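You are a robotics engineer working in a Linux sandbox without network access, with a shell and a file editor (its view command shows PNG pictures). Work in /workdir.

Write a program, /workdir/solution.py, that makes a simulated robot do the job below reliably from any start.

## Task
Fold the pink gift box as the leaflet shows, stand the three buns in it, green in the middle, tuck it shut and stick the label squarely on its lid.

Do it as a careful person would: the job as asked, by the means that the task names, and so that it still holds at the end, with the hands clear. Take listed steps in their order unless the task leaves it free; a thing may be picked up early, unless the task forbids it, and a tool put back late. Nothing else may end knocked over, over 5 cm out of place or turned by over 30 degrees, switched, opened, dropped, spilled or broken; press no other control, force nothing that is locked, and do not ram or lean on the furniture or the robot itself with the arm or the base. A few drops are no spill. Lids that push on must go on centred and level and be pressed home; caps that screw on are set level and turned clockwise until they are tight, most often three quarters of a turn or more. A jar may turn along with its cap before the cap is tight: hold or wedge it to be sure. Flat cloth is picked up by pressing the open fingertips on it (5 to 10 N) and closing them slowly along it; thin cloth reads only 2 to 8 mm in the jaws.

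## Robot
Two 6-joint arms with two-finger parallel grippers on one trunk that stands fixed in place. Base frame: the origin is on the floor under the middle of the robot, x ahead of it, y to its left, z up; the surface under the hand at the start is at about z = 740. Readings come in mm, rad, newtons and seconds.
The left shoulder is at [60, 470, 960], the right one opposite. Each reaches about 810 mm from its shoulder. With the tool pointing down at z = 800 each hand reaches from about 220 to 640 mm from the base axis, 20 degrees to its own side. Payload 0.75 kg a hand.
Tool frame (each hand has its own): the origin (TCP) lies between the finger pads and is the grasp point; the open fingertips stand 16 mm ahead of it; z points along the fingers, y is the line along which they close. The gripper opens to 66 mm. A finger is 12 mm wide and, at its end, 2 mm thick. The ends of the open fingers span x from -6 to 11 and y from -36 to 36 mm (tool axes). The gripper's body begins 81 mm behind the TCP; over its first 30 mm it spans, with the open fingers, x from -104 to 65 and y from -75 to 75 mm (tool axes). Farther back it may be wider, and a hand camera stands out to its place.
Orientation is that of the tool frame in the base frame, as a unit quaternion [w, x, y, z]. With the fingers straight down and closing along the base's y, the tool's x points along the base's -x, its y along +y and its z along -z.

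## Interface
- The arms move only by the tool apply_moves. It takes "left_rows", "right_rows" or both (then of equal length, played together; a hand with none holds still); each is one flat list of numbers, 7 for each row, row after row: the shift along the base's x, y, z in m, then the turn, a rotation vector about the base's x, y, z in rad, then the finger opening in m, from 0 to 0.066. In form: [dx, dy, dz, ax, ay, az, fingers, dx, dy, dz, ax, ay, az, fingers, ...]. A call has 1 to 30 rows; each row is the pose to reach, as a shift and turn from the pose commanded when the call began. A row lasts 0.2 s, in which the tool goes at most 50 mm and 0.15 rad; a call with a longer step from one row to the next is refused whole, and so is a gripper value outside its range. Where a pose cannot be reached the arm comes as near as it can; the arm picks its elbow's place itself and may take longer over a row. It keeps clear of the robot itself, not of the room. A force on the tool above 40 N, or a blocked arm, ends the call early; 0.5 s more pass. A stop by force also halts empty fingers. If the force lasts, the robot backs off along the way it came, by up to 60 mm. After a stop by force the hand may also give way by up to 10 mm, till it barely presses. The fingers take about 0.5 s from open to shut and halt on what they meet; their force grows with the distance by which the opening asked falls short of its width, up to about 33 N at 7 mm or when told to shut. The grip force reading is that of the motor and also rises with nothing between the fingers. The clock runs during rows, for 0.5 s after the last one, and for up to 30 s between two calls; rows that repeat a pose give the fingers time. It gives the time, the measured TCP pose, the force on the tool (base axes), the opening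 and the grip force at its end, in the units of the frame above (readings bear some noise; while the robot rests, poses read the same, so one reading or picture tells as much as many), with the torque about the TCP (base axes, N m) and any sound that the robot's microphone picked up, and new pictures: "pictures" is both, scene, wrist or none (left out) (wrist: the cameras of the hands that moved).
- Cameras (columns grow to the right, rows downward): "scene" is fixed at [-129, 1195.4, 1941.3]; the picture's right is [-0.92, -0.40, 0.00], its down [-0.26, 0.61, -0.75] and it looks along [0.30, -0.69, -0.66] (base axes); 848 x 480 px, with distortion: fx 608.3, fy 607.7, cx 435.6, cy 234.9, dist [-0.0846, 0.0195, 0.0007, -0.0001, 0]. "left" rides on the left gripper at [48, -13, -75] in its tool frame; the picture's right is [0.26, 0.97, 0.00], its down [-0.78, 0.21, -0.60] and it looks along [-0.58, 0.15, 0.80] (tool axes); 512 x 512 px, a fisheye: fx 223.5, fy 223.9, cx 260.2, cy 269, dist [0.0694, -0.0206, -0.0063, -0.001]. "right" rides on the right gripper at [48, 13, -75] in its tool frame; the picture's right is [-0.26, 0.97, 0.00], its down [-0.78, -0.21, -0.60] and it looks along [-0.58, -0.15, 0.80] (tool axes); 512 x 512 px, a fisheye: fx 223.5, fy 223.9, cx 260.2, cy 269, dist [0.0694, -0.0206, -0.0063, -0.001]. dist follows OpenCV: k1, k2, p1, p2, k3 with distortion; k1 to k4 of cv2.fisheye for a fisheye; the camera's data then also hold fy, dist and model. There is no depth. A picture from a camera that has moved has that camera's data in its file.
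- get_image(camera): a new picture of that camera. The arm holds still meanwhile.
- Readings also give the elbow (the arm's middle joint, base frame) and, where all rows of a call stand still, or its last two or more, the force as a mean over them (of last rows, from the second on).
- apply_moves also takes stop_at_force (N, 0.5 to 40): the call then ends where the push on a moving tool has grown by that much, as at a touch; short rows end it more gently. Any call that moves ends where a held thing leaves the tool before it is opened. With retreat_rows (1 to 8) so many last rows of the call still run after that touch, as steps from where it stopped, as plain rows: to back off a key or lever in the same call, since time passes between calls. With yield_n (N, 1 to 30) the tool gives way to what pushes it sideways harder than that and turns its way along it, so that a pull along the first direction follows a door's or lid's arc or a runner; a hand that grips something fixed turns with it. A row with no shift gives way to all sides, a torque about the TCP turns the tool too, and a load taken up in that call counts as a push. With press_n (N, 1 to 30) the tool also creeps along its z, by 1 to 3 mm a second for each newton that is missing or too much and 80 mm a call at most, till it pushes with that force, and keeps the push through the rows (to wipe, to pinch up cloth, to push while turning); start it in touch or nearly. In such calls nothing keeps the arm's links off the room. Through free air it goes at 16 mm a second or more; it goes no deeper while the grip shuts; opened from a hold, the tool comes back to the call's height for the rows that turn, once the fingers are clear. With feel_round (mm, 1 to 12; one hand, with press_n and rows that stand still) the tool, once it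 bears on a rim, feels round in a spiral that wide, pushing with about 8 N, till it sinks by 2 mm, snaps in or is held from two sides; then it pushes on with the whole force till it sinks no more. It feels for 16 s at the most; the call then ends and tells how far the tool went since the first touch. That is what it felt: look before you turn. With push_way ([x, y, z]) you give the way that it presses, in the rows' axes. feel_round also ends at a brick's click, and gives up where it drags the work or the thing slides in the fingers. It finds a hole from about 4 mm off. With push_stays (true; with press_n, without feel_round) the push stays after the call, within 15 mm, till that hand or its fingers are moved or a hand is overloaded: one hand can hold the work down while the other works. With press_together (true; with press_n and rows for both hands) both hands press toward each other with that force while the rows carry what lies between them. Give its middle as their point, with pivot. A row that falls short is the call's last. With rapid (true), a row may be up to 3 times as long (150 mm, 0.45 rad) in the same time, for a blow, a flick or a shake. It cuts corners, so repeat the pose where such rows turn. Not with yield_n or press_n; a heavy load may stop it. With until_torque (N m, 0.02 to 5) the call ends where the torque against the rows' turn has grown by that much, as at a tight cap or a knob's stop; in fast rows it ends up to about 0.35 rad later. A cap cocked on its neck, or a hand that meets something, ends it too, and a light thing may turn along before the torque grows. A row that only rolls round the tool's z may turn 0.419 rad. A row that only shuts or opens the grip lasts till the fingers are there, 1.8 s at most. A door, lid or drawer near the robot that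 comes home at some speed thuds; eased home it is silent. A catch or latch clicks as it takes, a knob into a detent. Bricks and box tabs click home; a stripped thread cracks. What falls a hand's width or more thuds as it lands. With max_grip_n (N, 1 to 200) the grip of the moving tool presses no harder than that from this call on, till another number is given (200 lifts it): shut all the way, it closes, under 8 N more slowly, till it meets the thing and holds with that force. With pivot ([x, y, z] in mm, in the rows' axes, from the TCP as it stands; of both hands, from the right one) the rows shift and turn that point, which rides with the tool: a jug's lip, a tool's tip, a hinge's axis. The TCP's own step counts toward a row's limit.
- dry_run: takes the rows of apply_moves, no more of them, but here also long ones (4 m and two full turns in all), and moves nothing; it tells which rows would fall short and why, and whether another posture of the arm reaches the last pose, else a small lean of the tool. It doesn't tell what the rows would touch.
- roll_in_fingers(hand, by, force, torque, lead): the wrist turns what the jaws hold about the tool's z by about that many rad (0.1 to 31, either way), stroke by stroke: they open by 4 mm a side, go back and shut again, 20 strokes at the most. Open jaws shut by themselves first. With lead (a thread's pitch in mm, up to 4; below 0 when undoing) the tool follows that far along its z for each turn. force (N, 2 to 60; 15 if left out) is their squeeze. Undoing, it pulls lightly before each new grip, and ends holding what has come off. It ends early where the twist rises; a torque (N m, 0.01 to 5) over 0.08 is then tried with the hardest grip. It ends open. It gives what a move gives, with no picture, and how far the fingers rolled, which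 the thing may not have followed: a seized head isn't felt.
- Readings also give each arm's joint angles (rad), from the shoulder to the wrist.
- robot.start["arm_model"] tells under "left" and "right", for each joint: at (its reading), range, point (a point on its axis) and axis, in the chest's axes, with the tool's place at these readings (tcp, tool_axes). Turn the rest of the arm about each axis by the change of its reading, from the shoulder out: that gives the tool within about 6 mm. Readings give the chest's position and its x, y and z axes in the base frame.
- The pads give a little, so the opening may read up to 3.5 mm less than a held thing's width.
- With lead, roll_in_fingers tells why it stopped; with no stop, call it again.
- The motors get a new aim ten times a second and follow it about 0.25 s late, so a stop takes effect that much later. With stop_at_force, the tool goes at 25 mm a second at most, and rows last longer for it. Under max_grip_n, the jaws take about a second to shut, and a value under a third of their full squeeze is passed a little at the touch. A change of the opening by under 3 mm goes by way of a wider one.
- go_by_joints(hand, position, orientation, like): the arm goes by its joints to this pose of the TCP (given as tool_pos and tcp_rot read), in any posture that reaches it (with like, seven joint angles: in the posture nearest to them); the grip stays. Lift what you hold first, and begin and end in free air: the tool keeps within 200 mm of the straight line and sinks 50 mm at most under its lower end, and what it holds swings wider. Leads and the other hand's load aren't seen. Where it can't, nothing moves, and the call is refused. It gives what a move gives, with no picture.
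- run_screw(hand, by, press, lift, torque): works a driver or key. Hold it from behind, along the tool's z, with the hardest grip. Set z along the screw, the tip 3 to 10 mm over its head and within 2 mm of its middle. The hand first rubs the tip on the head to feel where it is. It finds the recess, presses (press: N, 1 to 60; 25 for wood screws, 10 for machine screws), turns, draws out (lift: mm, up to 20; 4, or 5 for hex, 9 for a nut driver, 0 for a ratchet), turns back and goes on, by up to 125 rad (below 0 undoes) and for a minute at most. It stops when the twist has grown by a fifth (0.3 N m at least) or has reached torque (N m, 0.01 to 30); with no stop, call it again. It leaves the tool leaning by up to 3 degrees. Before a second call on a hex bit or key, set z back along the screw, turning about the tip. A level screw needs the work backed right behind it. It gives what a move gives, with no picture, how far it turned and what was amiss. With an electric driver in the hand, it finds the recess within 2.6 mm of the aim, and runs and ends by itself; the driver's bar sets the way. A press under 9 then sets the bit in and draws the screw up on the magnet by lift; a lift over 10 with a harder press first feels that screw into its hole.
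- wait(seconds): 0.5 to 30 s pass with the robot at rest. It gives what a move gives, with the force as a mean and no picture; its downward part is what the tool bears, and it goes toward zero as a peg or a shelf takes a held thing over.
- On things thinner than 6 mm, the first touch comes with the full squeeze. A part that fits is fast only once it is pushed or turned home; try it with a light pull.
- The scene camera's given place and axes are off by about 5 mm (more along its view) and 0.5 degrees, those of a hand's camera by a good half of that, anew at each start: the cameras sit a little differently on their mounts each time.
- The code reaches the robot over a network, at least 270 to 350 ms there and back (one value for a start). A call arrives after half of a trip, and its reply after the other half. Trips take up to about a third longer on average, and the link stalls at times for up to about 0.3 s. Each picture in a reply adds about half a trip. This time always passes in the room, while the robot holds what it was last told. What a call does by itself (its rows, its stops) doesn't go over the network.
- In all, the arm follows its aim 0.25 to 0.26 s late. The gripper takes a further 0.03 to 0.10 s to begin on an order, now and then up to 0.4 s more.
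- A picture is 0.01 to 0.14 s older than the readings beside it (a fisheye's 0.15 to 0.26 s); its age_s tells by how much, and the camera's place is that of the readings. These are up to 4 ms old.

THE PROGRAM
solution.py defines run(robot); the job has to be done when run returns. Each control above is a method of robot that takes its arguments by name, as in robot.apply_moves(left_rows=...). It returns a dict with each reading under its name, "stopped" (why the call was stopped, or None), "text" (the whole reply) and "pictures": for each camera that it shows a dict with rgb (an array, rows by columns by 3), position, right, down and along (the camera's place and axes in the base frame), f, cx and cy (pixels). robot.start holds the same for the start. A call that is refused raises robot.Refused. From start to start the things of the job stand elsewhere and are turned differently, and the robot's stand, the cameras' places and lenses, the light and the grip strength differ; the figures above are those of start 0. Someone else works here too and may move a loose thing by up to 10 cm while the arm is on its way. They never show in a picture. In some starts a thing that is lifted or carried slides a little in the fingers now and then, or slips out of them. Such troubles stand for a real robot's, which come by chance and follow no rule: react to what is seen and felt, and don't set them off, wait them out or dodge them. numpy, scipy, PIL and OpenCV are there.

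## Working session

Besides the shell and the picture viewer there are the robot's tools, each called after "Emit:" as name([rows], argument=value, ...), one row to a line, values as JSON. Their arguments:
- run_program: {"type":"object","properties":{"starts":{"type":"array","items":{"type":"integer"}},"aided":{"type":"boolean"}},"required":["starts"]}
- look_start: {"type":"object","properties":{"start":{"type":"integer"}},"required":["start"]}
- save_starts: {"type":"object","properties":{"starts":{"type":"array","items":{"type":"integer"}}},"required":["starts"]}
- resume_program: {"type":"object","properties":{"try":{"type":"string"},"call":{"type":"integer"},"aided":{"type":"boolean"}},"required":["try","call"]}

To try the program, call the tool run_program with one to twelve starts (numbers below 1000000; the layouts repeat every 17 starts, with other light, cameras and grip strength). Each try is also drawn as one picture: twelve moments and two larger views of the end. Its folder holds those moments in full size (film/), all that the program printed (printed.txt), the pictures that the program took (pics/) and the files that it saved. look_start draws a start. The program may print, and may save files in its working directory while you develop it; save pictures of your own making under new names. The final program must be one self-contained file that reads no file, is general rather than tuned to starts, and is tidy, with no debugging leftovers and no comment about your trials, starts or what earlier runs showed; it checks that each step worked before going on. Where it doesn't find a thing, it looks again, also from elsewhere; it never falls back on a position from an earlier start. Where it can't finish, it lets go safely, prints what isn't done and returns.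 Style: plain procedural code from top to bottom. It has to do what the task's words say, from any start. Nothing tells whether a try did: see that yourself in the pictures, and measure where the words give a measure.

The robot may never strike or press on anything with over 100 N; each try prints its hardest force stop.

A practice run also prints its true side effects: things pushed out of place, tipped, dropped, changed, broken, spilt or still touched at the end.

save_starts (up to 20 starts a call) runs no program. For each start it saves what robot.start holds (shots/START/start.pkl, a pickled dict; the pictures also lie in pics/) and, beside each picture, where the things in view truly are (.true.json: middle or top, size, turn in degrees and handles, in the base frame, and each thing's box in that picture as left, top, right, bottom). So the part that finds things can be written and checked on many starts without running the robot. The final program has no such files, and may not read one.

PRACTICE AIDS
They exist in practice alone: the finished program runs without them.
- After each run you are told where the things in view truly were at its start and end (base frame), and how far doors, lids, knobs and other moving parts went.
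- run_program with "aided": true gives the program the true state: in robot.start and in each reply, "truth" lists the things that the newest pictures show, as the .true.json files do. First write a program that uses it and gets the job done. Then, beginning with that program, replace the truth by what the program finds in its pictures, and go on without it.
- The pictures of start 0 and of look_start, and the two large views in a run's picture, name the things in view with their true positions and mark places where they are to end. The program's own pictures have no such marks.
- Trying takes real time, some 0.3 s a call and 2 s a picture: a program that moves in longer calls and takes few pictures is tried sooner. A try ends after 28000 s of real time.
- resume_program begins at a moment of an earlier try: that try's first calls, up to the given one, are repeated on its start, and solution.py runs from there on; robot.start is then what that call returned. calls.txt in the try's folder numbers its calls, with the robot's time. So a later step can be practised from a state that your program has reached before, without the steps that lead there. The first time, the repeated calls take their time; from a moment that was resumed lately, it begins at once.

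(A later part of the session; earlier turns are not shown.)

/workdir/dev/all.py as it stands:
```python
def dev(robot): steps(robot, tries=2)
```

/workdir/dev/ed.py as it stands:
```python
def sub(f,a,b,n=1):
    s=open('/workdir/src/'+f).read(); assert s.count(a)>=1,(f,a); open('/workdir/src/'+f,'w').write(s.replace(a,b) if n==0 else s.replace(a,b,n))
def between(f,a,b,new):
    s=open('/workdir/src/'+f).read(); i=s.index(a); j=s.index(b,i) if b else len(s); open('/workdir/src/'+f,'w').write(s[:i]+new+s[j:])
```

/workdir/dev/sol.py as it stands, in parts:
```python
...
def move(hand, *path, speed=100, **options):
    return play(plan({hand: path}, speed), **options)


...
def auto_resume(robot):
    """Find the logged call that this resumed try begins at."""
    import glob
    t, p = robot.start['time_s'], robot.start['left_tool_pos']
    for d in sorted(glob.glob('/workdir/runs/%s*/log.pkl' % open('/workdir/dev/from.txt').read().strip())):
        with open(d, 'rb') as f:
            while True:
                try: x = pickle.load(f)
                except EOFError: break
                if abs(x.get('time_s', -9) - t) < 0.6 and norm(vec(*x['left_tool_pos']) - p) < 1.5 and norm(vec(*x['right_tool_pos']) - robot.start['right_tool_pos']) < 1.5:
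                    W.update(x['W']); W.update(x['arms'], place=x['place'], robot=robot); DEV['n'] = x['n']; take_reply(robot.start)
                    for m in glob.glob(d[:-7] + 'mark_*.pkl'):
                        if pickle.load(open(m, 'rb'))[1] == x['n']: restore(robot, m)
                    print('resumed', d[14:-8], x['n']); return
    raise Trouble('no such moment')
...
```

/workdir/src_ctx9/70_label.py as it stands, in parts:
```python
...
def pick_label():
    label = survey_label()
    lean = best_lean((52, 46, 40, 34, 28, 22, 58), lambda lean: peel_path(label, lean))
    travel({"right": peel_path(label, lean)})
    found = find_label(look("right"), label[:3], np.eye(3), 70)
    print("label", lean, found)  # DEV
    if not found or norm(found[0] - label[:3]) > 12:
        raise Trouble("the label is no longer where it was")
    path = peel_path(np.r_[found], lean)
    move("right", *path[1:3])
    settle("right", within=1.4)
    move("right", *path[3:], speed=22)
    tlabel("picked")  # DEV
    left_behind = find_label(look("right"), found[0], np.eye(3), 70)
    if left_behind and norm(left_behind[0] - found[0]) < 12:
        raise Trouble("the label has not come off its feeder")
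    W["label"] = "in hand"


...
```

View /workdir/pics/a.png

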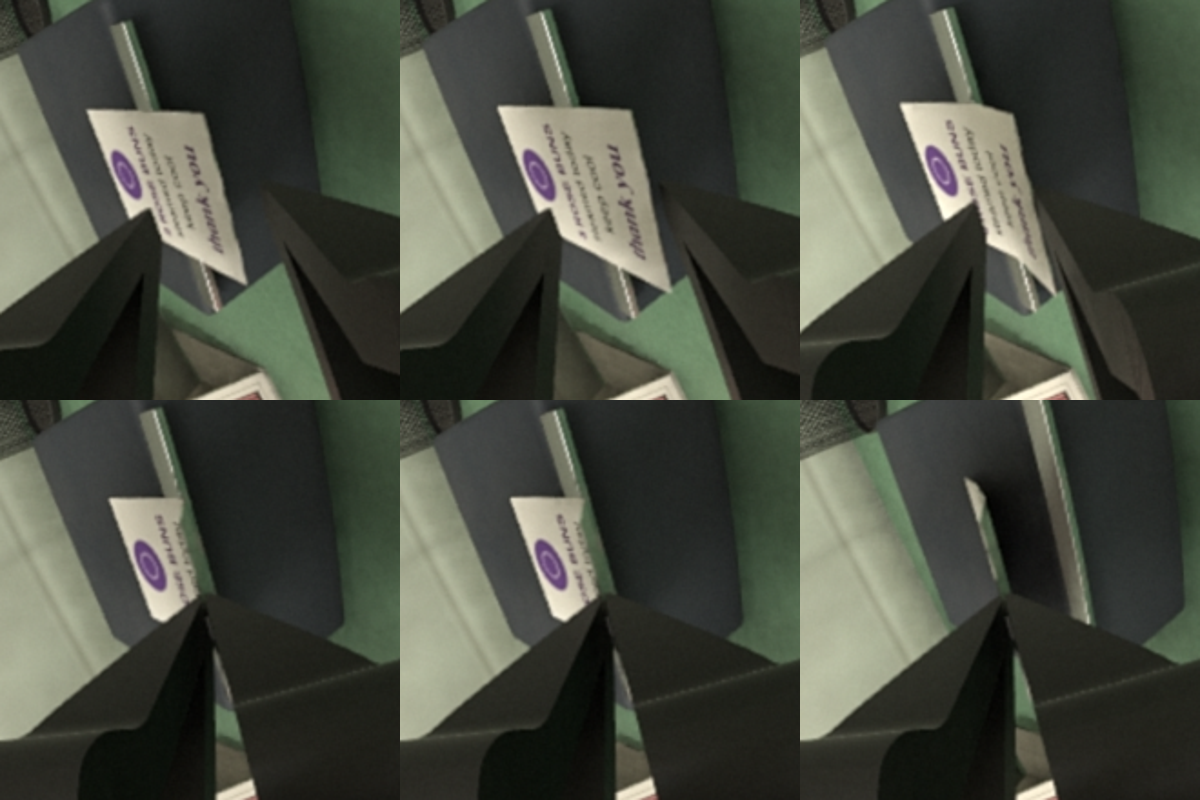

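Emit:
resume_program(try="071_start30", call=472, aided=true)

```text
start 30: the program ran to its end; ended at 1246 s after 12 calls; force stops 0; side effects: order label is still touched; picture: runs/073_start30/film.png
truly, at the start (base frame, mm): pink gift box middle [329.0, -10.0, 741.0], turned -91.0 degrees; purple cased bun middle [317.0, 340.0, 759.0], turned -96.0 degrees; green cased bun middle [407.0, 286.0, 759.0], turned -58.0 degrees; purple cased bun middle [541.0, 355.0, 759.0], turned 31.0 degrees; order label middle [541.0, -348.0, 815.0], turned -105.0 degrees; pink gift box back wall middle [410.0, -12.0, 741.0], turned to -0.0 degrees (shut 90.0, open 0.0); pink gift box right outer wall middle [327.0, -142.0, 741.0], turned to -0.0 degrees (shut 90.0, open 0.0); pink gift box right back ear middle [406.0, -134.0, 741.0], turned to 0.0 degrees (shut 90.0, open 0.0); pink gift box front wall middle [249.0, -8.0, 741.0], turned to 0.0 degrees (shut 90.0, open 0.0); pink gift box right wall top middle [326.0, -175.0, 741.0], turned to -0.0 degrees (shut 90.0, open 0.0); pink gift box right front ear middle [248.0, -131.0, 741.0], turned to -0.0 degrees (shut 90.0, open 0.0); pink gift box right inner wall middle [325.0, -206.0, 741.0], turned to -0.0 degrees (shut 90.0, open 0.0); pink gift box lid middle [489.0, -13.0, 741.0], turned to -0.0 degrees (shut 90.0, open 0.0); pink gift box right lid wing middle [487.0, -126.0, 741.0], turned to 0.0 degrees (shut 90.0, open 0.0); pink gift box left back ear middle [411.0, 111.0, 741.0], turned to 0.0 degrees (shut 90.0, open 0.0); pink gift box left outer wall middle [332.0, 123.0, 741.0], turned to -0.0 degrees (shut 90.0, open 0.0)
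truly, at the end (base frame, mm): order label middle [564.0, -354.0, 879.0], turned -105.0 degrees; label feeder middle [587.0, -360.0, 777.0], turned -105.0 degrees; pink gift box left wall top middle [287.0, 109.0, 799.0], turned to 91.0 degrees (shut 90.0, open 0.0); pink gift box left outer wall middle [286.0, 113.0, 771.0], turned to 89.5 degrees (shut 90.0, open 0.0); pink gift box left lid wing middle [291.0, 102.0, 776.0], turned to 89.7 degrees (shut 90.0, open 0.0); pen pot middle [788.0, -520.0, 789.0], turned -90.0 degrees; pink gift box right wall top middle [346.0, -82.0, 800.0], turned to 87.1 degrees (shut 90.0, open 0.0); pink gift box left front ear middle [257.0, 100.0, 771.0], turned to 89.4 degrees (shut 90.0, open 0.0); pink gift box right outer wall middle [347.0, -85.0, 771.0], turned to 89.5 degrees (shut 90.0, open 0.0); pink gift box right inner wall middle [345.0, -79.0, 772.0], turned to 92.2 degrees (shut 90.0, open 0.0); pink gift box lid middle [317.0, 14.0, 797.0], turned to 91.3 degrees (shut 90.0, open 0.0); pink gift box back wall middle [365.0, 29.0, 771.0], turned to 91.3 degrees (shut 90.0, open 0.0); pink gift box tuck flap middle [270.0, -1.0, 769.0], turned to 88.1 degrees (shut 90.0, open 0.0); pink gift box front wall middle [265.0, -2.0, 770.0], turned to 85.6 degrees (shut 90.0, open 0.0)
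truly, parts that move: pink gift box back wall turns from 90 (shut) to 0 (open) degrees: -0 at the start, -0 to 91.3 on the way, 91.3 at the end; pink gift box right outer wall turns from 90 (shut) to 0 (open) degrees: -0 at the start, -0 to 89.5 on the way, 89.5 at the end; pink gift box right back ear turns from 90 (shut) to 0 (open) degrees: 0 at the start, 0 to 0 on the way, 0 at the end; pink gift box front wall turns from 90 (shut) to 0 (open) degrees: 0 at the start, 0 to 85.6 on the way, 85.6 at the end; pink gift box right wall top turns from 90 (shut) to 0 (open) degrees: -0 at the start, -0 to 87.1 on the way, 87.1 at the end; pink gift box right front ear turns from 90 (shut) to 0 (open) degrees: -0 at the start, -0 to -0 on the way, -0 at the end; pink gift box right inner wall turns from 90 (shut) to 0 (open) degrees: -0 at the start, -0 to 92.2 on the way, 92.2 at the end; pink gift box lid turns from 90 (shut) to 0 (open) degrees: -0 at the start, -0 to 91.3 on the way, 91.3 at the end
8 [-0.1 -0.4  0.3] 0.0 [([546.0, -350.0, 834.0], -105.0, [815.0, 852.0])]
42 [-0.3 -0.2  0.4] 0.0 [([548.0, -350.0, 842.0], -105.0, [819.0, 864.0])]
55 [-0.3  0.1  0.3] 0.0 [([553.0, -351.0, 855.0], -105.0, [832.0, 877.0])]
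68 [-0.  -0.2  0.4] 0.0 [([559.0, -354.0, 868.0], -105.0, [845.0, 890.0])]
80 [ 0.1  0.4 -0.3] 0.0 [([564.0, -354.0, 879.0], -105.0, [857.0, 902.0])]
```

```bash
cd /workdir; cat > /tmp/e.py <<'E'
import sys; sys.path.insert(0,'/workdir/dev')
from ed import *
sub('70_label.py','''    move("right", *path[3:], speed=22)
''','''    move("right", *path[3:6], speed=22)
    move("right", *path[6:], speed=22)
''')
E
python3 /tmp/e.py; ./b.sh all.py
```

```text
(no output)
```

Emit:
run_program(starts=[34,35,36,37,38,39,40,41,42,43,44,45], aided=true)

```text
start 34: the program ran to its end; ended at 1103 s after 423 calls; force stops 0; side effects: none; picture: runs/074_start34/film.png
truly, at the start (base frame, mm): pink gift box middle [342.0, -40.0, 741.0], turned -113.0 degrees; purple cased bun middle [303.0, 330.0, 759.0], turned -105.0 degrees; green cased bun middle [411.0, 261.0, 759.0], turned -5.0 degrees; purple cased bun middle [585.0, 212.0, 759.0], turned 42.0 degrees; order label middle [467.0, -349.0, 815.0], turned -113.0 degrees; pink gift box right outer wall middle [289.0, -161.0, 741.0], turned to -0.0 degrees (shut 90.0, open 0.0); pink gift box back wall middle [416.0, -72.0, 741.0], turned to -0.0 degrees (shut 90.0, open 0.0); pink gift box right back ear middle [366.0, -183.0, 741.0], turned to 0.0 degrees (shut 90.0, open 0.0); pink gift box left inner wall middle [420.0, 140.0, 741.0], turned to -0.0 degrees (shut 90.0, open 0.0); pink gift box right wall top middle [276.0, -191.0, 741.0], turned to -0.0 degrees (shut 90.0, open 0.0); pink gift box front wall middle [268.0, -8.0, 741.0], turned to 0.0 degrees (shut 90.0, open 0.0); pink gift box right front ear middle [221.0, -121.0, 741.0], turned to -0.0 degrees (shut 90.0, open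 0.0); pink gift box left wall top middle [407.0, 112.0, 741.0], turned to -0.0 degrees (shut 90.0, open 0.0); pink gift box right inner wall middle [264.0, -220.0, 741.0], turned to -0.0 degrees (shut 90.0, open 0.0); pink gift box lid middle [488.0, -103.0, 741.0], turned to -0.0 degrees (shut 90.0, open 0.0); pink gift box right lid wing middle [443.0, -207.0, 741.0], turned to 0.0 degrees (shut 90.0, open 0.0)
truly, at the end (base frame, mm): order label middle [356.0, -19.0, 799.0], turned -74.0 degrees; label feeder middle [512.0, -367.0, 777.0], turned -113.0 degrees; pink gift box left wall top middle [313.0, 114.0, 799.0], turned to 92.9 degrees (shut 90.0, open 0.0); pink gift box left outer wall middle [312.0, 118.0, 771.0], turned to 89.5 degrees (shut 90.0, open 0.0); pink gift box left lid wing middle [316.0, 107.0, 776.0], turned to 89.1 degrees (shut 90.0, open 0.0); pink gift box left inner wall middle [314.0, 111.0, 771.0], turned to 86.4 degrees (shut 90.0, open 0.0); pink gift box left front ear middle [283.0, 105.0, 771.0], turned to 89.4 degrees (shut 90.0, open 0.0); pink gift box right wall top middle [371.0, -77.0, 800.0], turned to 88.4 degrees (shut 90.0, open 0.0); pink gift box right front ear middle [341.0, -86.0, 771.0], turned to 89.4 degrees (shut 90.0, open 0.0); pink gift box right outer wall middle [372.0, -81.0, 771.0], turned to 89.5 degrees (shut 90.0, open 0.0); pink gift box right inner wall middle [370.0, -74.0, 772.0], turned to 90.9 degrees (shut 90.0, open 0.0); pink gift box right lid wing middle [370.0, -69.0, 776.0], turned to 89.5 degrees (shut 90.0, open 0.0); pink gift box lid middle [342.0, 19.0, 797.0], turned to 91.8 degrees (shut 90.0, open 0.0); pink gift box back wall middle [391.0, 33.0, 771.0], turned to 90.9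 degrees (shut 90.0, open 0.0); pink gift box tuck flap middle [295.0, 4.0, 769.0], turned to 87.6 degrees (shut 90.0, open 0.0); pink gift box front wall middle [290.0, 3.0, 770.0], turned to 85.6 degrees (shut 90.0, open 0.0)
truly, parts that move: pink gift box right outer wall turns from 90 (shut) to 0 (open) degrees: -0 at the start, -2.1 to 93.2 on the way, 89.5 at the end; pink gift box back wall turns from 90 (shut) to 0 (open) degrees: -0 at the start, -0.1 to 143.3 on the way, 90.9 at the end; pink gift box right back ear turns from 90 (shut) to 0 (open) degrees: 0 at the start, -3.3 to 136.4 on the way, 89.4 at the end; pink gift box left inner wall turns from 90 (shut) to 0 (open) degrees: -0 at the start, -0 to 107.8 on the way, 86.4 at the end; pink gift box right wall top turns from 90 (shut) to 0 (open) degrees: -0 at the start, -0 to 97.7 on the way, 88.4 at the end; pink gift box front wall turns from 90 (shut) to 0 (open) degrees: 0 at the start, 0 to 148.5 on the way, 85.6 at the end; pink gift box right front ear turns from 90 (shut) to 0 (open) degrees: -0 at the start, -27.8 to 141.8 on the way, 89.4 at the end; pink gift box left wall top turns from 90 (shut) to 0 (open) degrees: -0 at the start, -0.1 to 94.6 on the way, 92.9 at the end

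start 35: the program ran to its end; ended at 1243 s after 489 calls; force stops 0; side effects: none; picture: runs/074_start35/film.png
truly, at the start (base frame, mm): pink gift box middle [357.0, -48.0, 741.0], turned -89.0 degrees; purple cased bun middle [260.0, 358.0, 759.0], turned -86.0 degrees; green cased bun middle [447.0, 227.0, 759.0], turned -66.0 degrees; purple cased bun middle [426.0, 346.0, 759.0], turned 41.0 degrees; order label middle [495.0, -322.0, 815.0], turned -100.0 degrees; pink gift box front wall middle [277.0, -50.0, 741.0], turned to 0.0 degrees (shut 90.0, open 0.0); pink gift box back wall middle [438.0, -46.0, 741.0], turned to -0.0 degrees (shut 90.0, open 0.0); pink gift box left outer wall middle [354.0, 84.0, 741.0], turned to -0.0 degrees (shut 90.0, open 0.0); pink gift box left inner wall middle [352.0, 148.0, 741.0], turned to -0.0 degrees (shut 90.0, open 0.0); pink gift box left front ear middle [275.0, 72.0, 741.0], turned to -0.0 degrees (shut 90.0, open 0.0); pink gift box right outer wall middle [360.0, -181.0, 741.0], turned to -0.0 degrees (shut 90.0, open 0.0); pink gift box left back ear middle [433.0, 76.0, 741.0], turned to 0.0 degrees (shut 90.0, open 0.0); pink gift box right front ear middle [281.0, -173.0, 741.0], turned to -0.0 degrees (shut 90.0, open 0.0); pink gift box right back ear middle [439.0, -169.0, 741.0], turned to 0.0 degrees (shut 90.0, open 0.0); pink gift box left wall top middle [353.0, 116.0, 741.0], turned to -0.0 degrees (shut 90.0, open 0.0); pink gift box lid middle [516.0, -44.0, 741.0], turned to -0.0 degrees (shut 90.0, open 0.0)
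truly, at the end (base frame, mm): order label middle [366.0, -54.0, 799.0], turned -77.0 degrees; label feeder middle [542.0, -330.0, 777.0], turned -100.0 degrees; pink gift box right wall top middle [376.0, -112.0, 799.0], turned to 92.8 degrees (shut 90.0, open 0.0); pink gift box right front ear middle [346.0, -119.0, 771.0], turned to 89.4 degrees (shut 90.0, open 0.0); pink gift box left wall top middle [330.0, 83.0, 800.0], turned to 85.8 degrees (shut 90.0, open 0.0); pink gift box right outer wall middle [377.0, -115.0, 771.0], turned to 89.5 degrees (shut 90.0, open 0.0); pink gift box right inner wall middle [376.0, -108.0, 771.0], turned to 86.5 degrees (shut 90.0, open 0.0); pink gift box right lid wing middle [375.0, -104.0, 776.0], turned to 89.6 degrees (shut 90.0, open 0.0); pink gift box left outer wall middle [330.0, 87.0, 771.0], turned to 89.5 degrees (shut 90.0, open 0.0); pink gift box left inner wall middle [331.0, 80.0, 772.0], turned to 93.5 degrees (shut 90.0, open 0.0); pink gift box left lid wing middle [333.0, 76.0, 776.0], turned to 89.0 degrees (shut 90.0, open 0.0); pink gift box left front ear middle [300.0, 76.0, 771.0], turned to 89.4 degrees (shut 90.0, open 0.0); pink gift box front wall middle [301.0, -27.0, 770.0], turned to 85.5 degrees (shut 90.0, open 0.0); pink gift box lid middle [354.0, -14.0, 797.0], turned to 91.3 degrees (shut 90.0, open 0.0); pink gift box tuck flap middle [306.0, -25.0, 769.0], turned to 88.1 degrees (shut 90.0, open 0.0); pink gift box back wall middle [403.0, -3.0, 771.0], turned to 91.3 degrees (shut 90.0, open 0.0)
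truly, parts that move: pink gift box front wall turns from 90 (shut) to 0 (open) degrees: 0 at the start, 0 to 148.6 on the way, 85.5 at the end; pink gift box back wall turns from 90 (shut) to 0 (open) degrees: -0 at the start, -0.1 to 143.8 on the way, 91.3 at the end; pink gift box left outer wall turns from 90 (shut) to 0 (open) degrees: -0 at the start, -0.1 to 90.2 on the way, 89.5 at the end; pink gift box left inner wall turns from 90 (shut) to 0 (open) degrees: -0 at the start, -0 to 106.3 on the way, 93.5 at the end; pink gift box left front ear turns from 90 (shut) to 0 (open) degrees: -0 at the start, -28 to 142 on the way, 89.4 at the end; pink gift box right outer wall turns from 90 (shut) to 0 (open) degrees: -0 at the start, -1.1 to 93.7 on the way, 89.5 at the end; pink gift box left back ear turns from 90 (shut) to 0 (open) degrees: 0 at the start, -17.2 to 140.3 on the way, 89.5 at the end; pink gift box right front ear turns from 90 (shut) to 0 (open) degrees: -0 at the start, -28 to 141.8 on the way, 89.4 at the end

start 36: the program ran to its end; ended at 1196 s after 468 calls; force stops 0; side effects: none; picture: runs/074_start36/film.png
truly, at the start (base frame, mm): pink gift box middle [359.0, -28.0, 741.0], turned -58.0 degrees; purple cased bun middle [282.0, 341.0, 759.0], turned -115.0 degrees; green cased bun middle [399.0, 339.0, 759.0], turned -72.0 degrees; purple cased bun middle [620.0, 261.0, 759.0], turned -20.0 degrees; order label middle [520.0, -346.0, 815.0], turned -87.0 degrees; pink gift box front wall middle [291.0, -70.0, 741.0], turned to 0.0 degrees (shut 90.0, open 0.0); pink gift box left front ear middle [227.0, 34.0, 741.0], turned to -0.0 degrees (shut 90.0, open 0.0); pink gift box right front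 ear middle [357.0, -174.0, 741.0], turned to -0.0 degrees (shut 90.0, open 0.0); pink gift box left outer wall middle [288.0, 84.0, 741.0], turned to -0.0 degrees (shut 90.0, open 0.0); pink gift box right outer wall middle [429.0, -140.0, 741.0], turned to -0.0 degrees (shut 90.0, open 0.0); pink gift box back wall middle [427.0, 15.0, 741.0], turned to -0.0 degrees (shut 90.0, open 0.0); pink gift box left wall top middle [271.0, 112.0, 741.0], turned to -0.0 degrees (shut 90.0, open 0.0); pink gift box right wall top middle [446.0, -167.0, 741.0], turned to -0.0 degrees (shut 90.0, open 0.0); pink gift box left back ear middle [361.0, 118.0, 741.0], turned to 0.0 degrees (shut 90.0, open 0.0); pink gift box left inner wall middle [254.0, 138.0, 741.0], turned to -0.0 degrees (shut 90.0, open 0.0); pink gift box right back ear middle [491.0, -89.0, 741.0], turned to 0.0 degrees (shut 90.0, open 0.0)
truly, at the end (base frame, mm): order label middle [360.0, -50.0, 799.0], turned -76.0 degrees; pink gift box right wall top middle [371.0, -107.0, 800.0], turned to 89.7 degrees (shut 90.0, open 0.0); pink gift box right front ear middle [341.0, -115.0, 771.0], turned to 89.4 degrees (shut 90.0, open 0.0); pink gift box left wall top middle [320.0, 87.0, 800.0], turned to 86.5 degrees (shut 90.0, open 0.0); label feeder middle [568.0, -344.0, 777.0], turned -87.0 degrees; pink gift box right outer wall middle [372.0, -110.0, 771.0], turned to 89.5 degrees (shut 90.0, open 0.0); pink gift box right inner wall middle [370.0, -103.0, 771.0], turned to 89.6 degrees (shut 90.0, open 0.0); pink gift box right lid wing middle [370.0, -99.0, 776.0], turned to 90.0 degrees (shut 90.0, open 0.0); pink gift box left outer wall middle [319.0, 90.0, 771.0], turned to 89.5 degrees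 (shut 90.0, open 0.0); pink gift box left inner wall middle [321.0, 83.0, 772.0], turned to 92.7 degrees (shut 90.0, open 0.0); pink gift box left lid wing middle [323.0, 80.0, 776.0], turned to 89.0 degrees (shut 90.0, open 0.0); pink gift box left front ear middle [290.0, 79.0, 771.0], turned to 89.4 degrees (shut 90.0, open 0.0); pink gift box front wall middle [294.0, -24.0, 770.0], turned to 85.1 degrees (shut 90.0, open 0.0); pink gift box lid middle [346.0, -10.0, 797.0], turned to 91.5 degrees (shut 90.0, open 0.0); pink gift box tuck flap middle [298.0, -22.0, 769.0], turned to 88.0 degrees (shut 90.0, open 0.0); pink gift box back wall middle [395.0, 3.0, 771.0], turned to 91.2 degrees (shut 90.0, open 0.0)
truly, parts that move: pink gift box front wall turns from 90 (shut) to 0 (open) degrees: 0 at the start, 0 to 148.8 on the way, 85.1 at the end; pink gift box left front ear turns from 90 (shut) to 0 (open) degrees: -0 at the start, -28.6 to 142.8 on the way, 89.4 at the end; pink gift box right front ear turns from 90 (shut) to 0 (open) degrees: -0 at the start, -28.6 to 139.4 on the way, 89.4 at the end; pink gift box left outer wall turns from 90 (shut) to 0 (open) degrees: -0 at the start, -0.1 to 90.4 on the way, 89.5 at the end; pink gift box right outer wall turns from 90 (shut) to 0 (open) degrees: -0 at the start, -0.2 to 93 on the way, 89.5 at the end; pink gift box back wall turns from 90 (shut) to 0 (open) degrees: -0 at the start, -0 to 144.4 on the way, 91.2 at the end; pink gift box left wall top turns from 90 (shut) to 0 (open) degrees: -0 at the start, -0.5 to 96.7 on the way, 86.5 at the end; pink gift box right wall top turns from 90 (shut) to 0 (open) degrees: -0 at the start, -0 to 91.3 on the way, 89.7 at the end

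start 37: the program ran to its end; ended at 1220 s after 450 calls; force stops 0; side effects: none; picture: runs/074_start37/film.png
truly, at the start (base frame, mm): pink gift box middle [334.0, 21.0, 741.0], turned -113.0 degrees; purple cased bun middle [291.0, 332.0, 759.0], turned -121.0 degrees; green cased bun middle [414.0, 332.0, 759.0], turned -20.0 degrees; purple cased bun middle [573.0, 296.0, 759.0], turned 41.0 degrees; order label middle [417.0, -360.0, 815.0], turned -84.0 degrees; pink gift box left inner wall middle [411.0, 202.0, 741.0], turned to -0.0 degrees (shut 90.0, open 0.0); pink gift box left wall top middle [399.0, 173.0, 741.0], turned to -0.0 degrees (shut 90.0, open 0.0); pink gift box left outer wall middle [386.0, 143.0, 741.0], turned to -0.0 degrees (shut 90.0, open 0.0); pink gift box left front ear middle [309.0, 165.0, 741.0], turned to -0.0 degrees (shut 90.0, open 0.0); pink gift box left back ear middle [455.0, 103.0, 741.0], turned to 0.0 degrees (shut 90.0, open 0.0); pink gift box left lid wing middle [525.0, 62.0, 741.0], turned to 0.0 degrees (shut 90.0, open 0.0); pink gift box right outer wall middle [282.0, -101.0, 741.0], turned to -0.0 degrees (shut 90.0, open 0.0); pink gift box right front ear middle [214.0, -61.0, 741.0], turned to -0.0 degrees (shut 90.0, open 0.0); pink gift box front wall middle [260.0, 52.0, 741.0], turned to 0.0 degrees (shut 90.0, open 0.0); pink gift box right wall top middle [270.0, -131.0, 741.0], turned to -0.0 degrees (shut 90.0, open 0.0); pink gift box right back ear middle [359.0, -123.0, 741.0], turned to 0.0 degrees (shut 90.0, open 0.0)
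truly, at the end (base frame, mm): pink gift box middle [359.0, 18.0, 741.0], turned -75.0 degrees; purple cased bun middle [346.0, 74.0, 762.0], turned 174.0 degrees; green cased bun middle [354.0, 18.0, 762.0], turned -17.0 degrees; purple cased bun middle [375.0, -38.0, 762.0], turned 57.0 degrees; order label middle [417.0, -360.0, 815.0], turned -84.0 degrees; label feeder middle [465.0, -356.0, 777.0], turned -84.0 degrees; pink gift box left lid wing middle [362.0, 114.0, 849.0], turned to 89.7 degrees (shut 90.0, open 0.0); pink gift box left wall top middle [333.0, 114.0, 799.0], turned to 90.5 degrees (shut 90.0, open 0.0); pink gift box left outer wall middle [332.0, 118.0, 771.0], turned to 89.5 degrees (shut 90.0, open 0.0); pink gift box left inner wall middle [334.0, 111.0, 771.0], turned to 88.8 degrees (shut 90.0, open 0.0); pink gift box left front ear middle [303.0, 106.0, 770.0], turned to 89.4 degrees (shut 90.0, open 0.0); pink gift box right lid wing middle [410.0, -64.0, 849.0], turned to 89.7 degrees (shut 90.0, open 0.0); pink gift box right wall top middle [385.0, -79.0, 800.0], turned to 85.9 degrees (shut 90.0, open 0.0); pink gift box right front ear middle [355.0, -87.0, 770.0], turned to 89.4 degrees (shut 90.0, open 0.0); pink gift box right outer wall middle [386.0, -82.0, 771.0], turned to 89.5 degrees (shut 90.0, open 0.0); pink gift box tuck flap middle [388.0, 25.0, 917.0], turned to 44.8 degrees (shut 90.0, open 0.0)
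truly, parts that move: pink gift box left inner wall turns from 90 (shut) to 0 (open) degrees: -0 at the start, -0 to 109.1 on the way, 88.8 at the end; pink gift box left wall top turns from 90 (shut) to 0 (open) degrees: -0 at the start, -0.3 to 98.2 on the way, 90.5 at the end; pink gift box left outer wall turns from 90 (shut) to 0 (open) degrees: -0 at the start, -0.1 to 90.4 on the way, 89.5 at the end; pink gift box left front ear turns from 90 (shut) to 0 (open) degrees: -0 at the start, -29.5 to 144.6 on the way, 89.4 at the end; pink gift box left back ear turns from 90 (shut) to 0 (open) degrees: 0 at the start, -16.8 to 139.2 on the way, 89.4 at the end; pink gift box left lid wing turns from 90 (shut) to 0 (open) degrees: 0 at the start, -10.8 to 152.2 on the way, 89.7 at the end; pink gift box right outer wall turns from 90 (shut) to 0 (open) degrees: -0 at the start, -0.3 to 93.6 on the way, 89.5 at the end; pink gift box right front ear turns from 90 (shut) to 0 (open) degrees: -0 at the start, -29.5 to 143.1 on the way, 89.4 at the end
NOT DONE tuck

start 38: the program ran to its end; ended at 1144 s after 440 calls; force stops 0; side effects: none; picture: runs/074_start38/film.png
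truly, at the start (base frame, mm): pink gift box middle [341.0, 26.0, 741.0], turned -123.0 degrees; purple cased bun middle [258.0, 278.0, 759.0], turned -66.0 degrees; green cased bun middle [381.0, 345.0, 759.0], turned -43.0 degrees; purple cased bun middle [499.0, 321.0, 759.0], turned 49.0 degrees; order label middle [452.0, -350.0, 815.0], turned -93.0 degrees; pink gift box right back ear middle [339.0, -120.0, 741.0], turned to 0.0 degrees (shut 90.0, open 0.0); pink gift box right outer wall middle [268.0, -85.0, 741.0], turned to -0.0 degrees (shut 90.0, open 0.0); pink gift box back wall middle [408.0, -18.0, 741.0], turned to -0.0 degrees (shut 90.0, open 0.0); pink gift box right lid wing middle [412.0, -156.0, 741.0], turned to 0.0 degrees (shut 90.0, open 0.0); pink gift box right wall top middle [250.0, -112.0, 741.0], turned to -0.0 degrees (shut 90.0, open 0.0); pink gift box lid middle [474.0, -62.0, 741.0], turned to -0.0 degrees (shut 90.0, open 0.0); pink gift box left front ear middle [342.0, 172.0, 741.0], turned to -0.0 degrees (shut 90.0, open 0.0); pink gift box right inner wall middle [233.0, -138.0, 741.0], turned to 0.0 degrees (shut 90.0, open 0.0); pink gift box right front ear middle [207.0, -33.0, 741.0], turned to -0.0 degrees (shut 90.0, open 0.0); pink gift box left inner wall middle [449.0, 190.0, 741.0], turned to -0.0 degrees (shut 90.0, open 0.0); pink gift box left wall top middle [431.0, 164.0, 741.0], turned to -0.0 degrees (shut 90.0, open 0.0)
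truly, at the end (base frame, mm): order label middle [349.0, -30.0, 799.0], turned -73.0 degrees; label feeder middle [500.0, -352.0, 777.0], turned -93.0 degrees; pink gift box left wall top middle [307.0, 102.0, 799.0], turned to 92.4 degrees (shut 90.0, open 0.0); pink gift box left outer wall middle [306.0, 106.0, 771.0], turned to 89.5 degrees (shut 90.0, open 0.0); pink gift box right wall top middle [366.0, -89.0, 800.0], turned to 88.7 degrees (shut 90.0, open 0.0); pink gift box left lid wing middle [311.0, 95.0, 776.0], turned to 89.6 degrees (shut 90.0, open 0.0); pink gift box left inner wall middle [308.0, 99.0, 771.0], turned to 86.9 degrees (shut 90.0, open 0.0); pink gift box right front ear middle [336.0, -98.0, 771.0], turned to 89.4 degrees (shut 90.0, open 0.0); pink gift box left front ear middle [277.0, 93.0, 771.0], turned to 89.4 degrees (shut 90.0, open 0.0); pink gift box right outer wall middle [367.0, -92.0, 771.0], turned to 89.5 degrees (shut 90.0, open 0.0); pink gift box right inner wall middle [365.0, -86.0, 771.0], turned to 90.5 degrees (shut 90.0, open 0.0); pink gift box right lid wing middle [365.0, -81.0, 776.0], turned to 90.0 degrees (shut 90.0, open 0.0); pink gift box lid middle [337.0, 7.0, 797.0], turned to 91.5 degrees (shut 90.0, open 0.0); pink gift box back wall middle [385.0, 21.0, 771.0], turned to 91.2 degrees (shut 90.0, open 0.0); pink gift box front wall middle [285.0, -9.0, 770.0], turned to 85.3 degrees (shut 90.0, open 0.0); pink gift box tuck flap middle [290.0, -8.0, 769.0], turned to 87.9 degrees (shut 90.0, open 0.0)
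truly, parts that move: pink gift box right back ear turns from 90 (shut) to 0 (open) degrees: 0 at the start, -7 to 132.3 on the way, 89.4 at the end; pink gift box right outer wall turns from 90 (shut) to 0 (open) degrees: -0 at the start, -2.7 to 93.2 on the way, 89.5 at the end; pink gift box back wall turns from 90 (shut) to 0 (open) degrees: -0 at the start, -0.1 to 144.3 on the way, 91.2 at the end; pink gift box right lid wing turns from 90 (shut) to 0 (open) degrees: 0 at the start, 0 to 152.4 on the way, 90 at the end; pink gift box right wall top turns from 90 (shut) to 0 (open) degrees: -0 at the start, -0.4 to 97.6 on the way, 88.7 at the end; pink gift box lid turns from 90 (shut) to 0 (open) degrees: -0 at the start, -5.3 to 91.5 on the way, 91.5 at the end; pink gift box left front ear turns from 90 (shut) to 0 (open) degrees: -0 at the start, -26.7 to 143 on the way, 89.4 at the end; pink gift box right inner wall turns from 90 (shut) to 0 (open) degrees: 0 at the start, 0 to 102.3 on the way, 90.5 at the end

start 39: the program ran to its end; ended at 1052 s after 420 calls; force stops 0; side effects: none; picture: runs/074_start39/film.png
truly, at the start (base frame, mm): pink gift box middle [374.0, 48.0, 741.0], turned -112.0 degrees; purple cased bun middle [246.0, 246.0, 759.0], turned -75.0 degrees; green cased bun middle [367.0, 338.0, 759.0], turned -13.0 degrees; purple cased bun middle [580.0, 270.0, 759.0], turned 32.0 degrees; order label middle [368.0, -387.0, 815.0], turned -87.0 degrees; pink gift box left inner wall middle [446.0, 230.0, 741.0], turned to -0.0 degrees (shut 90.0, open 0.0); pink gift box left wall top middle [435.0, 201.0, 741.0], turned to -0.0 degrees (shut 90.0, open 0.0); pink gift box left outer wall middle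 [423.0, 171.0, 741.0], turned to -0.0 degrees (shut 90.0, open 0.0); pink gift box right outer wall middle [325.0, -76.0, 741.0], turned to -0.0 degrees (shut 90.0, open 0.0); pink gift box left front ear middle [345.0, 191.0, 741.0], turned to -0.0 degrees (shut 90.0, open 0.0); pink gift box right wall top middle [314.0, -106.0, 741.0], turned to -0.0 degrees (shut 90.0, open 0.0); pink gift box right back ear middle [403.0, -95.0, 741.0], turned to 0.0 degrees (shut 90.0, open 0.0); pink gift box left back ear middle [493.0, 133.0, 741.0], turned to 0.0 degrees (shut 90.0, open 0.0); pink gift box right front ear middle [256.0, -37.0, 741.0], turned to -0.0 degrees (shut 90.0, open 0.0); pink gift box right inner wall middle [302.0, -135.0, 741.0], turned to -0.0 degrees (shut 90.0, open 0.0); pink gift box back wall middle [449.0, 18.0, 741.0], turned to -0.0 degrees (shut 90.0, open 0.0)
truly, at the end (base frame, mm): order label middle [360.0, -62.0, 799.0], turned -73.0 degrees; label feeder middle [416.0, -384.0, 777.0], turned -87.0 degrees; pink gift box right wall top middle [372.0, -121.0, 800.0], turned to 89.5 degrees (shut 90.0, open 0.0); pink gift box right front ear middle [342.0, -130.0, 771.0], turned to 89.4 degrees (shut 90.0, open 0.0); pink gift box right outer wall middle [373.0, -124.0, 771.0], turned to 89.5 degrees (shut 90.0, open 0.0); pink gift box right inner wall middle [371.0, -118.0, 771.0], turned to 89.8 degrees (shut 90.0, open 0.0); pink gift box right lid wing middle [371.0, -113.0, 776.0], turned to 89.4 degrees (shut 90.0, open 0.0); pink gift box left wall top middle [312.0, 70.0, 800.0], turned to 87.8 degrees (shut 90.0, open 0.0); pink gift box left outer wall middle [311.0, 73.0, 771.0], turned to 89.5 degrees (shut 90.0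, open 0.0); pink gift box left inner wall middle [314.0, 67.0, 772.0], turned to 91.5 degrees (shut 90.0, open 0.0); pink gift box left lid wing middle [316.0, 63.0, 776.0], turned to 88.9 degrees (shut 90.0, open 0.0); pink gift box front wall middle [291.0, -41.0, 770.0], turned to 85.5 degrees (shut 90.0, open 0.0); pink gift box tuck flap middle [295.0, -40.0, 769.0], turned to 87.9 degrees (shut 90.0, open 0.0); pink gift box lid middle [343.0, -25.0, 797.0], turned to 91.5 degrees (shut 90.0, open 0.0); pink gift box back wall middle [391.0, -10.0, 771.0], turned to 91.1 degrees (shut 90.0, open 0.0)
truly, parts that move: pink gift box left inner wall turns from 90 (shut) to 0 (open) degrees: -0 at the start, -0 to 102.3 on the way, 91.5 at the end; pink gift box left wall top turns from 90 (shut) to 0 (open) degrees: -0 at the start, -0 to 89 on the way, 87.8 at the end; pink gift box left outer wall turns from 90 (shut) to 0 (open) degrees: -0 at the start, -0.2 to 90.4 on the way, 89.5 at the end; pink gift box right outer wall turns from 90 (shut) to 0 (open) degrees: -0 at the start, -0.2 to 93.3 on the way, 89.5 at the end; pink gift box left front ear turns from 90 (shut) to 0 (open) degrees: -0 at the start, -31.4 to 145.4 on the way, 89.4 at the end; pink gift box right wall top turns from 90 (shut) to 0 (open) degrees: -0 at the start, -0 to 95.5 on the way, 89.5 at the end; pink gift box right back ear turns from 90 (shut) to 0 (open) degrees: 0 at the start, -2.1 to 134.5 on the way, 89.4 at the end; pink gift box left back ear turns from 90 (shut) to 0 (open) degrees: 0 at the start, -15.8 to 141.8 on the way, 89.4 at the end

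start 40: the program ran to its end; ended at 1094 s after 417 calls; force stops 0; side effects: none; picture: runs/074_start40/film.png
truly, at the start (base frame, mm): pink gift box middle [339.0, 16.0, 741.0], turned -80.0 degrees; purple cased bun middle [305.0, 371.0, 759.0], turned -108.0 degrees; green cased bun middle [403.0, 310.0, 759.0], turned -19.0 degrees; purple cased bun middle [523.0, 255.0, 759.0], turned 15.0 degrees; order label middle [431.0, -343.0, 815.0], turned -87.0 degrees; pink gift box front wall middle [260.0, 3.0, 741.0], turned to 0.0 degrees (shut 90.0, open 0.0); pink gift box right front ear middle [282.0, -118.0, 741.0], turned to -0.0 degrees (shut 90.0, open 0.0); pink gift box right outer wall middle [362.0, -114.0, 741.0], turned to -0.0 degrees (shut 90.0, open 0.0); pink gift box back wall middle [419.0, 30.0, 741.0], turned to -0.0 degrees (shut 90.0, open 0.0); pink gift box right wall top middle [367.0, -146.0, 741.0], turned to -0.0 degrees (shut 90.0, open 0.0); pink gift box left front ear middle [240.0, 123.0, 741.0], turned to -0.0 degrees (shut 90.0, open 0.0); pink gift box right back ear middle [438.0, -91.0, 741.0], turned to 0.0 degrees (shut 90.0, open 0.0); pink gift box left outer wall middle [317.0, 147.0, 741.0], turned to -0.0 degrees (shut 90.0, open 0.0); pink gift box right inner wall middle [373.0, -177.0, 741.0], turned to -0.0 degrees (shut 90.0, open 0.0); pink gift box left wall top middle [311.0, 179.0, 741.0], turned to -0.0 degrees (shut 90.0, open 0.0); pink gift box left inner wall middle [306.0, 210.0, 741.0], turned to -0.0 degrees (shut 90.0, open 0.0)
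truly, at the end (base frame, mm): order label middle [347.0, -26.0, 799.0], turned -75.0 degrees; label feeder middle [479.0, -341.0, 777.0], turned -87.0 degrees; pink gift box left wall top middle [308.0, 109.0, 799.0], turned to 92.2 degrees (shut 90.0, open 0.0); pink gift box left outer wall middle [307.0, 112.0, 771.0], turned to 89.5 degrees (shut 90.0, open 0.0); pink gift box left inner wall middle [309.0, 105.0, 771.0], turned to 87.1 degrees (shut 90.0, open 0.0); pink gift box left lid wing middle [311.0, 101.0, 776.0], turned to 90.3 degrees (shut 90.0, open 0.0); pink gift box left front ear middle [278.0, 101.0, 771.0], turned to 89.4 degrees (shut 90.0, open 0.0); pink gift box right wall top middle [360.0, -85.0, 800.0], turned to 85.6 degrees (shut 90.0, open 0.0); pink gift box right front ear middle [329.0, -93.0, 771.0], turned to 89.4 degrees (shut 90.0, open 0.0); pink gift box right outer wall middle [361.0, -88.0, 771.0], turned to 89.5 degrees (shut 90.0, open 0.0); pink gift box right inner wall middle [359.0, -81.0, 772.0], turned to 93.6 degrees (shut 90.0, open 0.0); pink gift box right lid wing middle [359.0, -77.0, 776.0], turned to 89.0 degrees (shut 90.0, open 0.0); pink gift box lid middle [334.0, 12.0, 797.0], turned to 91.3 degrees (shut 90.0, open 0.0); pink gift box back wall middle [383.0, 25.0, 771.0], turned to 91.3 degrees (shut 90.0, open 0.0); pink gift box front wall middle [282.0, -2.0, 770.0], turned to 85.1 degrees (shut 90.0, open 0.0); pink gift box tuck flap middle [287.0, -1.0, 769.0], turned to 88.1 degrees (shut 90.0, open 0.0)
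truly, parts that move: pink gift box front wall turns from 90 (shut) to 0 (open) degrees: 0 at the start, 0 to 148.7 on the way, 85.1 at the end; pink gift box right front ear turns from 90 (shut) to 0 (open) degrees: -0 at the start, -28.7 to 139.5 on the way, 89.4 at the end; pink gift box right outer wall turns from 90 (shut) to 0 (open) degrees: -0 at the start, -0.2 to 93.4 on the way, 89.5 at the end; pink gift box back wall turns from 90 (shut) to 0 (open) degrees: -0 at the start, -0.1 to 143.7 on the way, 91.3 at the end; pink gift box right wall top turns from 90 (shut) to 0 (open) degrees: -0 at the start, -0 to 98 on the way, 85.6 at the end; pink gift box left front ear turns from 90 (shut) to 0 (open) degrees: -0 at the start, -28.7 to 141.9 on the way, 89.4 at the end; pink gift box right back ear turns from 90 (shut) to 0 (open) degrees: 0 at the start, -16.9 to 135.4 on the way, 89.5 at the end; pink gift box left outer wall turns from 90 (shut) to 0 (open) degrees: -0 at the start, -0.1 to 90.4 on the way, 89.5 at the end

start 41: the program ran to its end; ended at 1146 s after 455 calls; force stops 0; side effects: none; picture: runs/074_start41/film.png
truly, at the start (base frame, mm): pink gift box middle [336.0, -39.0, 741.0], turned -68.0 degrees; purple cased bun middle [241.0, 274.0, 759.0], turned -85.0 degrees; green cased bun middle [509.0, 221.0, 759.0], turned -39.0 degrees; purple cased bun middle [488.0, 335.0, 759.0], turned 23.0 degrees; order label middle [320.0, -385.0, 815.0], turned -100.0 degrees; pink gift box front wall middle [262.0, -69.0, 741.0], turned to 0.0 degrees (shut 90.0, open 0.0); pink gift box back wall middle [411.0, -8.0, 741.0], turned to -0.0 degrees (shut 90.0, open 0.0); pink gift box right outer wall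 middle [386.0, -161.0, 741.0], turned to -0.0 degrees (shut 90.0, open 0.0); pink gift box right front ear middle [309.0, -182.0, 741.0], turned to -0.0 degrees (shut 90.0, open 0.0); pink gift box right back ear middle [456.0, -122.0, 741.0], turned to 0.0 degrees (shut 90.0, open 0.0); pink gift box right wall top middle [399.0, -191.0, 741.0], turned to -0.0 degrees (shut 90.0, open 0.0); pink gift box right inner wall middle [411.0, -220.0, 741.0], turned to -0.0 degrees (shut 90.0, open 0.0); pink gift box lid middle [484.0, 22.0, 741.0], turned to -0.0 degrees (shut 90.0, open 0.0); pink gift box left outer wall middle [286.0, 84.0, 741.0], turned to -0.0 degrees (shut 90.0, open 0.0); pink gift box left front ear middle [217.0, 45.0, 741.0], turned to -0.0 degrees (shut 90.0, open 0.0); pink gift box left back ear middle [363.0, 105.0, 741.0], turned to 0.0 degrees (shut 90.0, open 0.0)
truly, at the end (base frame, mm): order label middle [350.0, -40.0, 799.0], turned -76.0 degrees; label feeder middle [367.0, -393.0, 777.0], turned -100.0 degrees; pink gift box right wall top middle [361.0, -100.0, 800.0], turned to 88.1 degrees (shut 90.0, open 0.0); pink gift box left wall top middle [312.0, 94.0, 800.0], turned to 87.8 degrees (shut 90.0, open 0.0); pink gift box right front ear middle [330.0, -108.0, 771.0], turned to 89.4 degrees (shut 90.0, open 0.0); pink gift box right outer wall middle [362.0, -104.0, 771.0], turned to 89.5 degrees (shut 90.0, open 0.0); pink gift box left outer wall middle [311.0, 97.0, 771.0], turned to 89.5 degrees (shut 90.0, open 0.0); pink gift box right inner wall middle [360.0, -97.0, 772.0], turned to 91.2 degrees (shut 90.0, open 0.0); pink gift box left inner wall middle [313.0, 90.0, 772.0], turned to 91.4 degrees (shut 90.0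, open 0.0); pink gift box right lid wing middle [360.0, -92.0, 776.0], turned to 89.8 degrees (shut 90.0, open 0.0); pink gift box left lid wing middle [315.0, 87.0, 776.0], turned to 88.9 degrees (shut 90.0, open 0.0); pink gift box left front ear middle [281.0, 86.0, 771.0], turned to 89.4 degrees (shut 90.0, open 0.0); pink gift box front wall middle [284.0, -16.0, 770.0], turned to 84.5 degrees (shut 90.0, open 0.0); pink gift box lid middle [337.0, -3.0, 797.0], turned to 91.4 degrees (shut 90.0, open 0.0); pink gift box tuck flap middle [289.0, -15.0, 769.0], turned to 88.0 degrees (shut 90.0, open 0.0); pink gift box back wall middle [386.0, 9.0, 771.0], turned to 91.3 degrees (shut 90.0, open 0.0)
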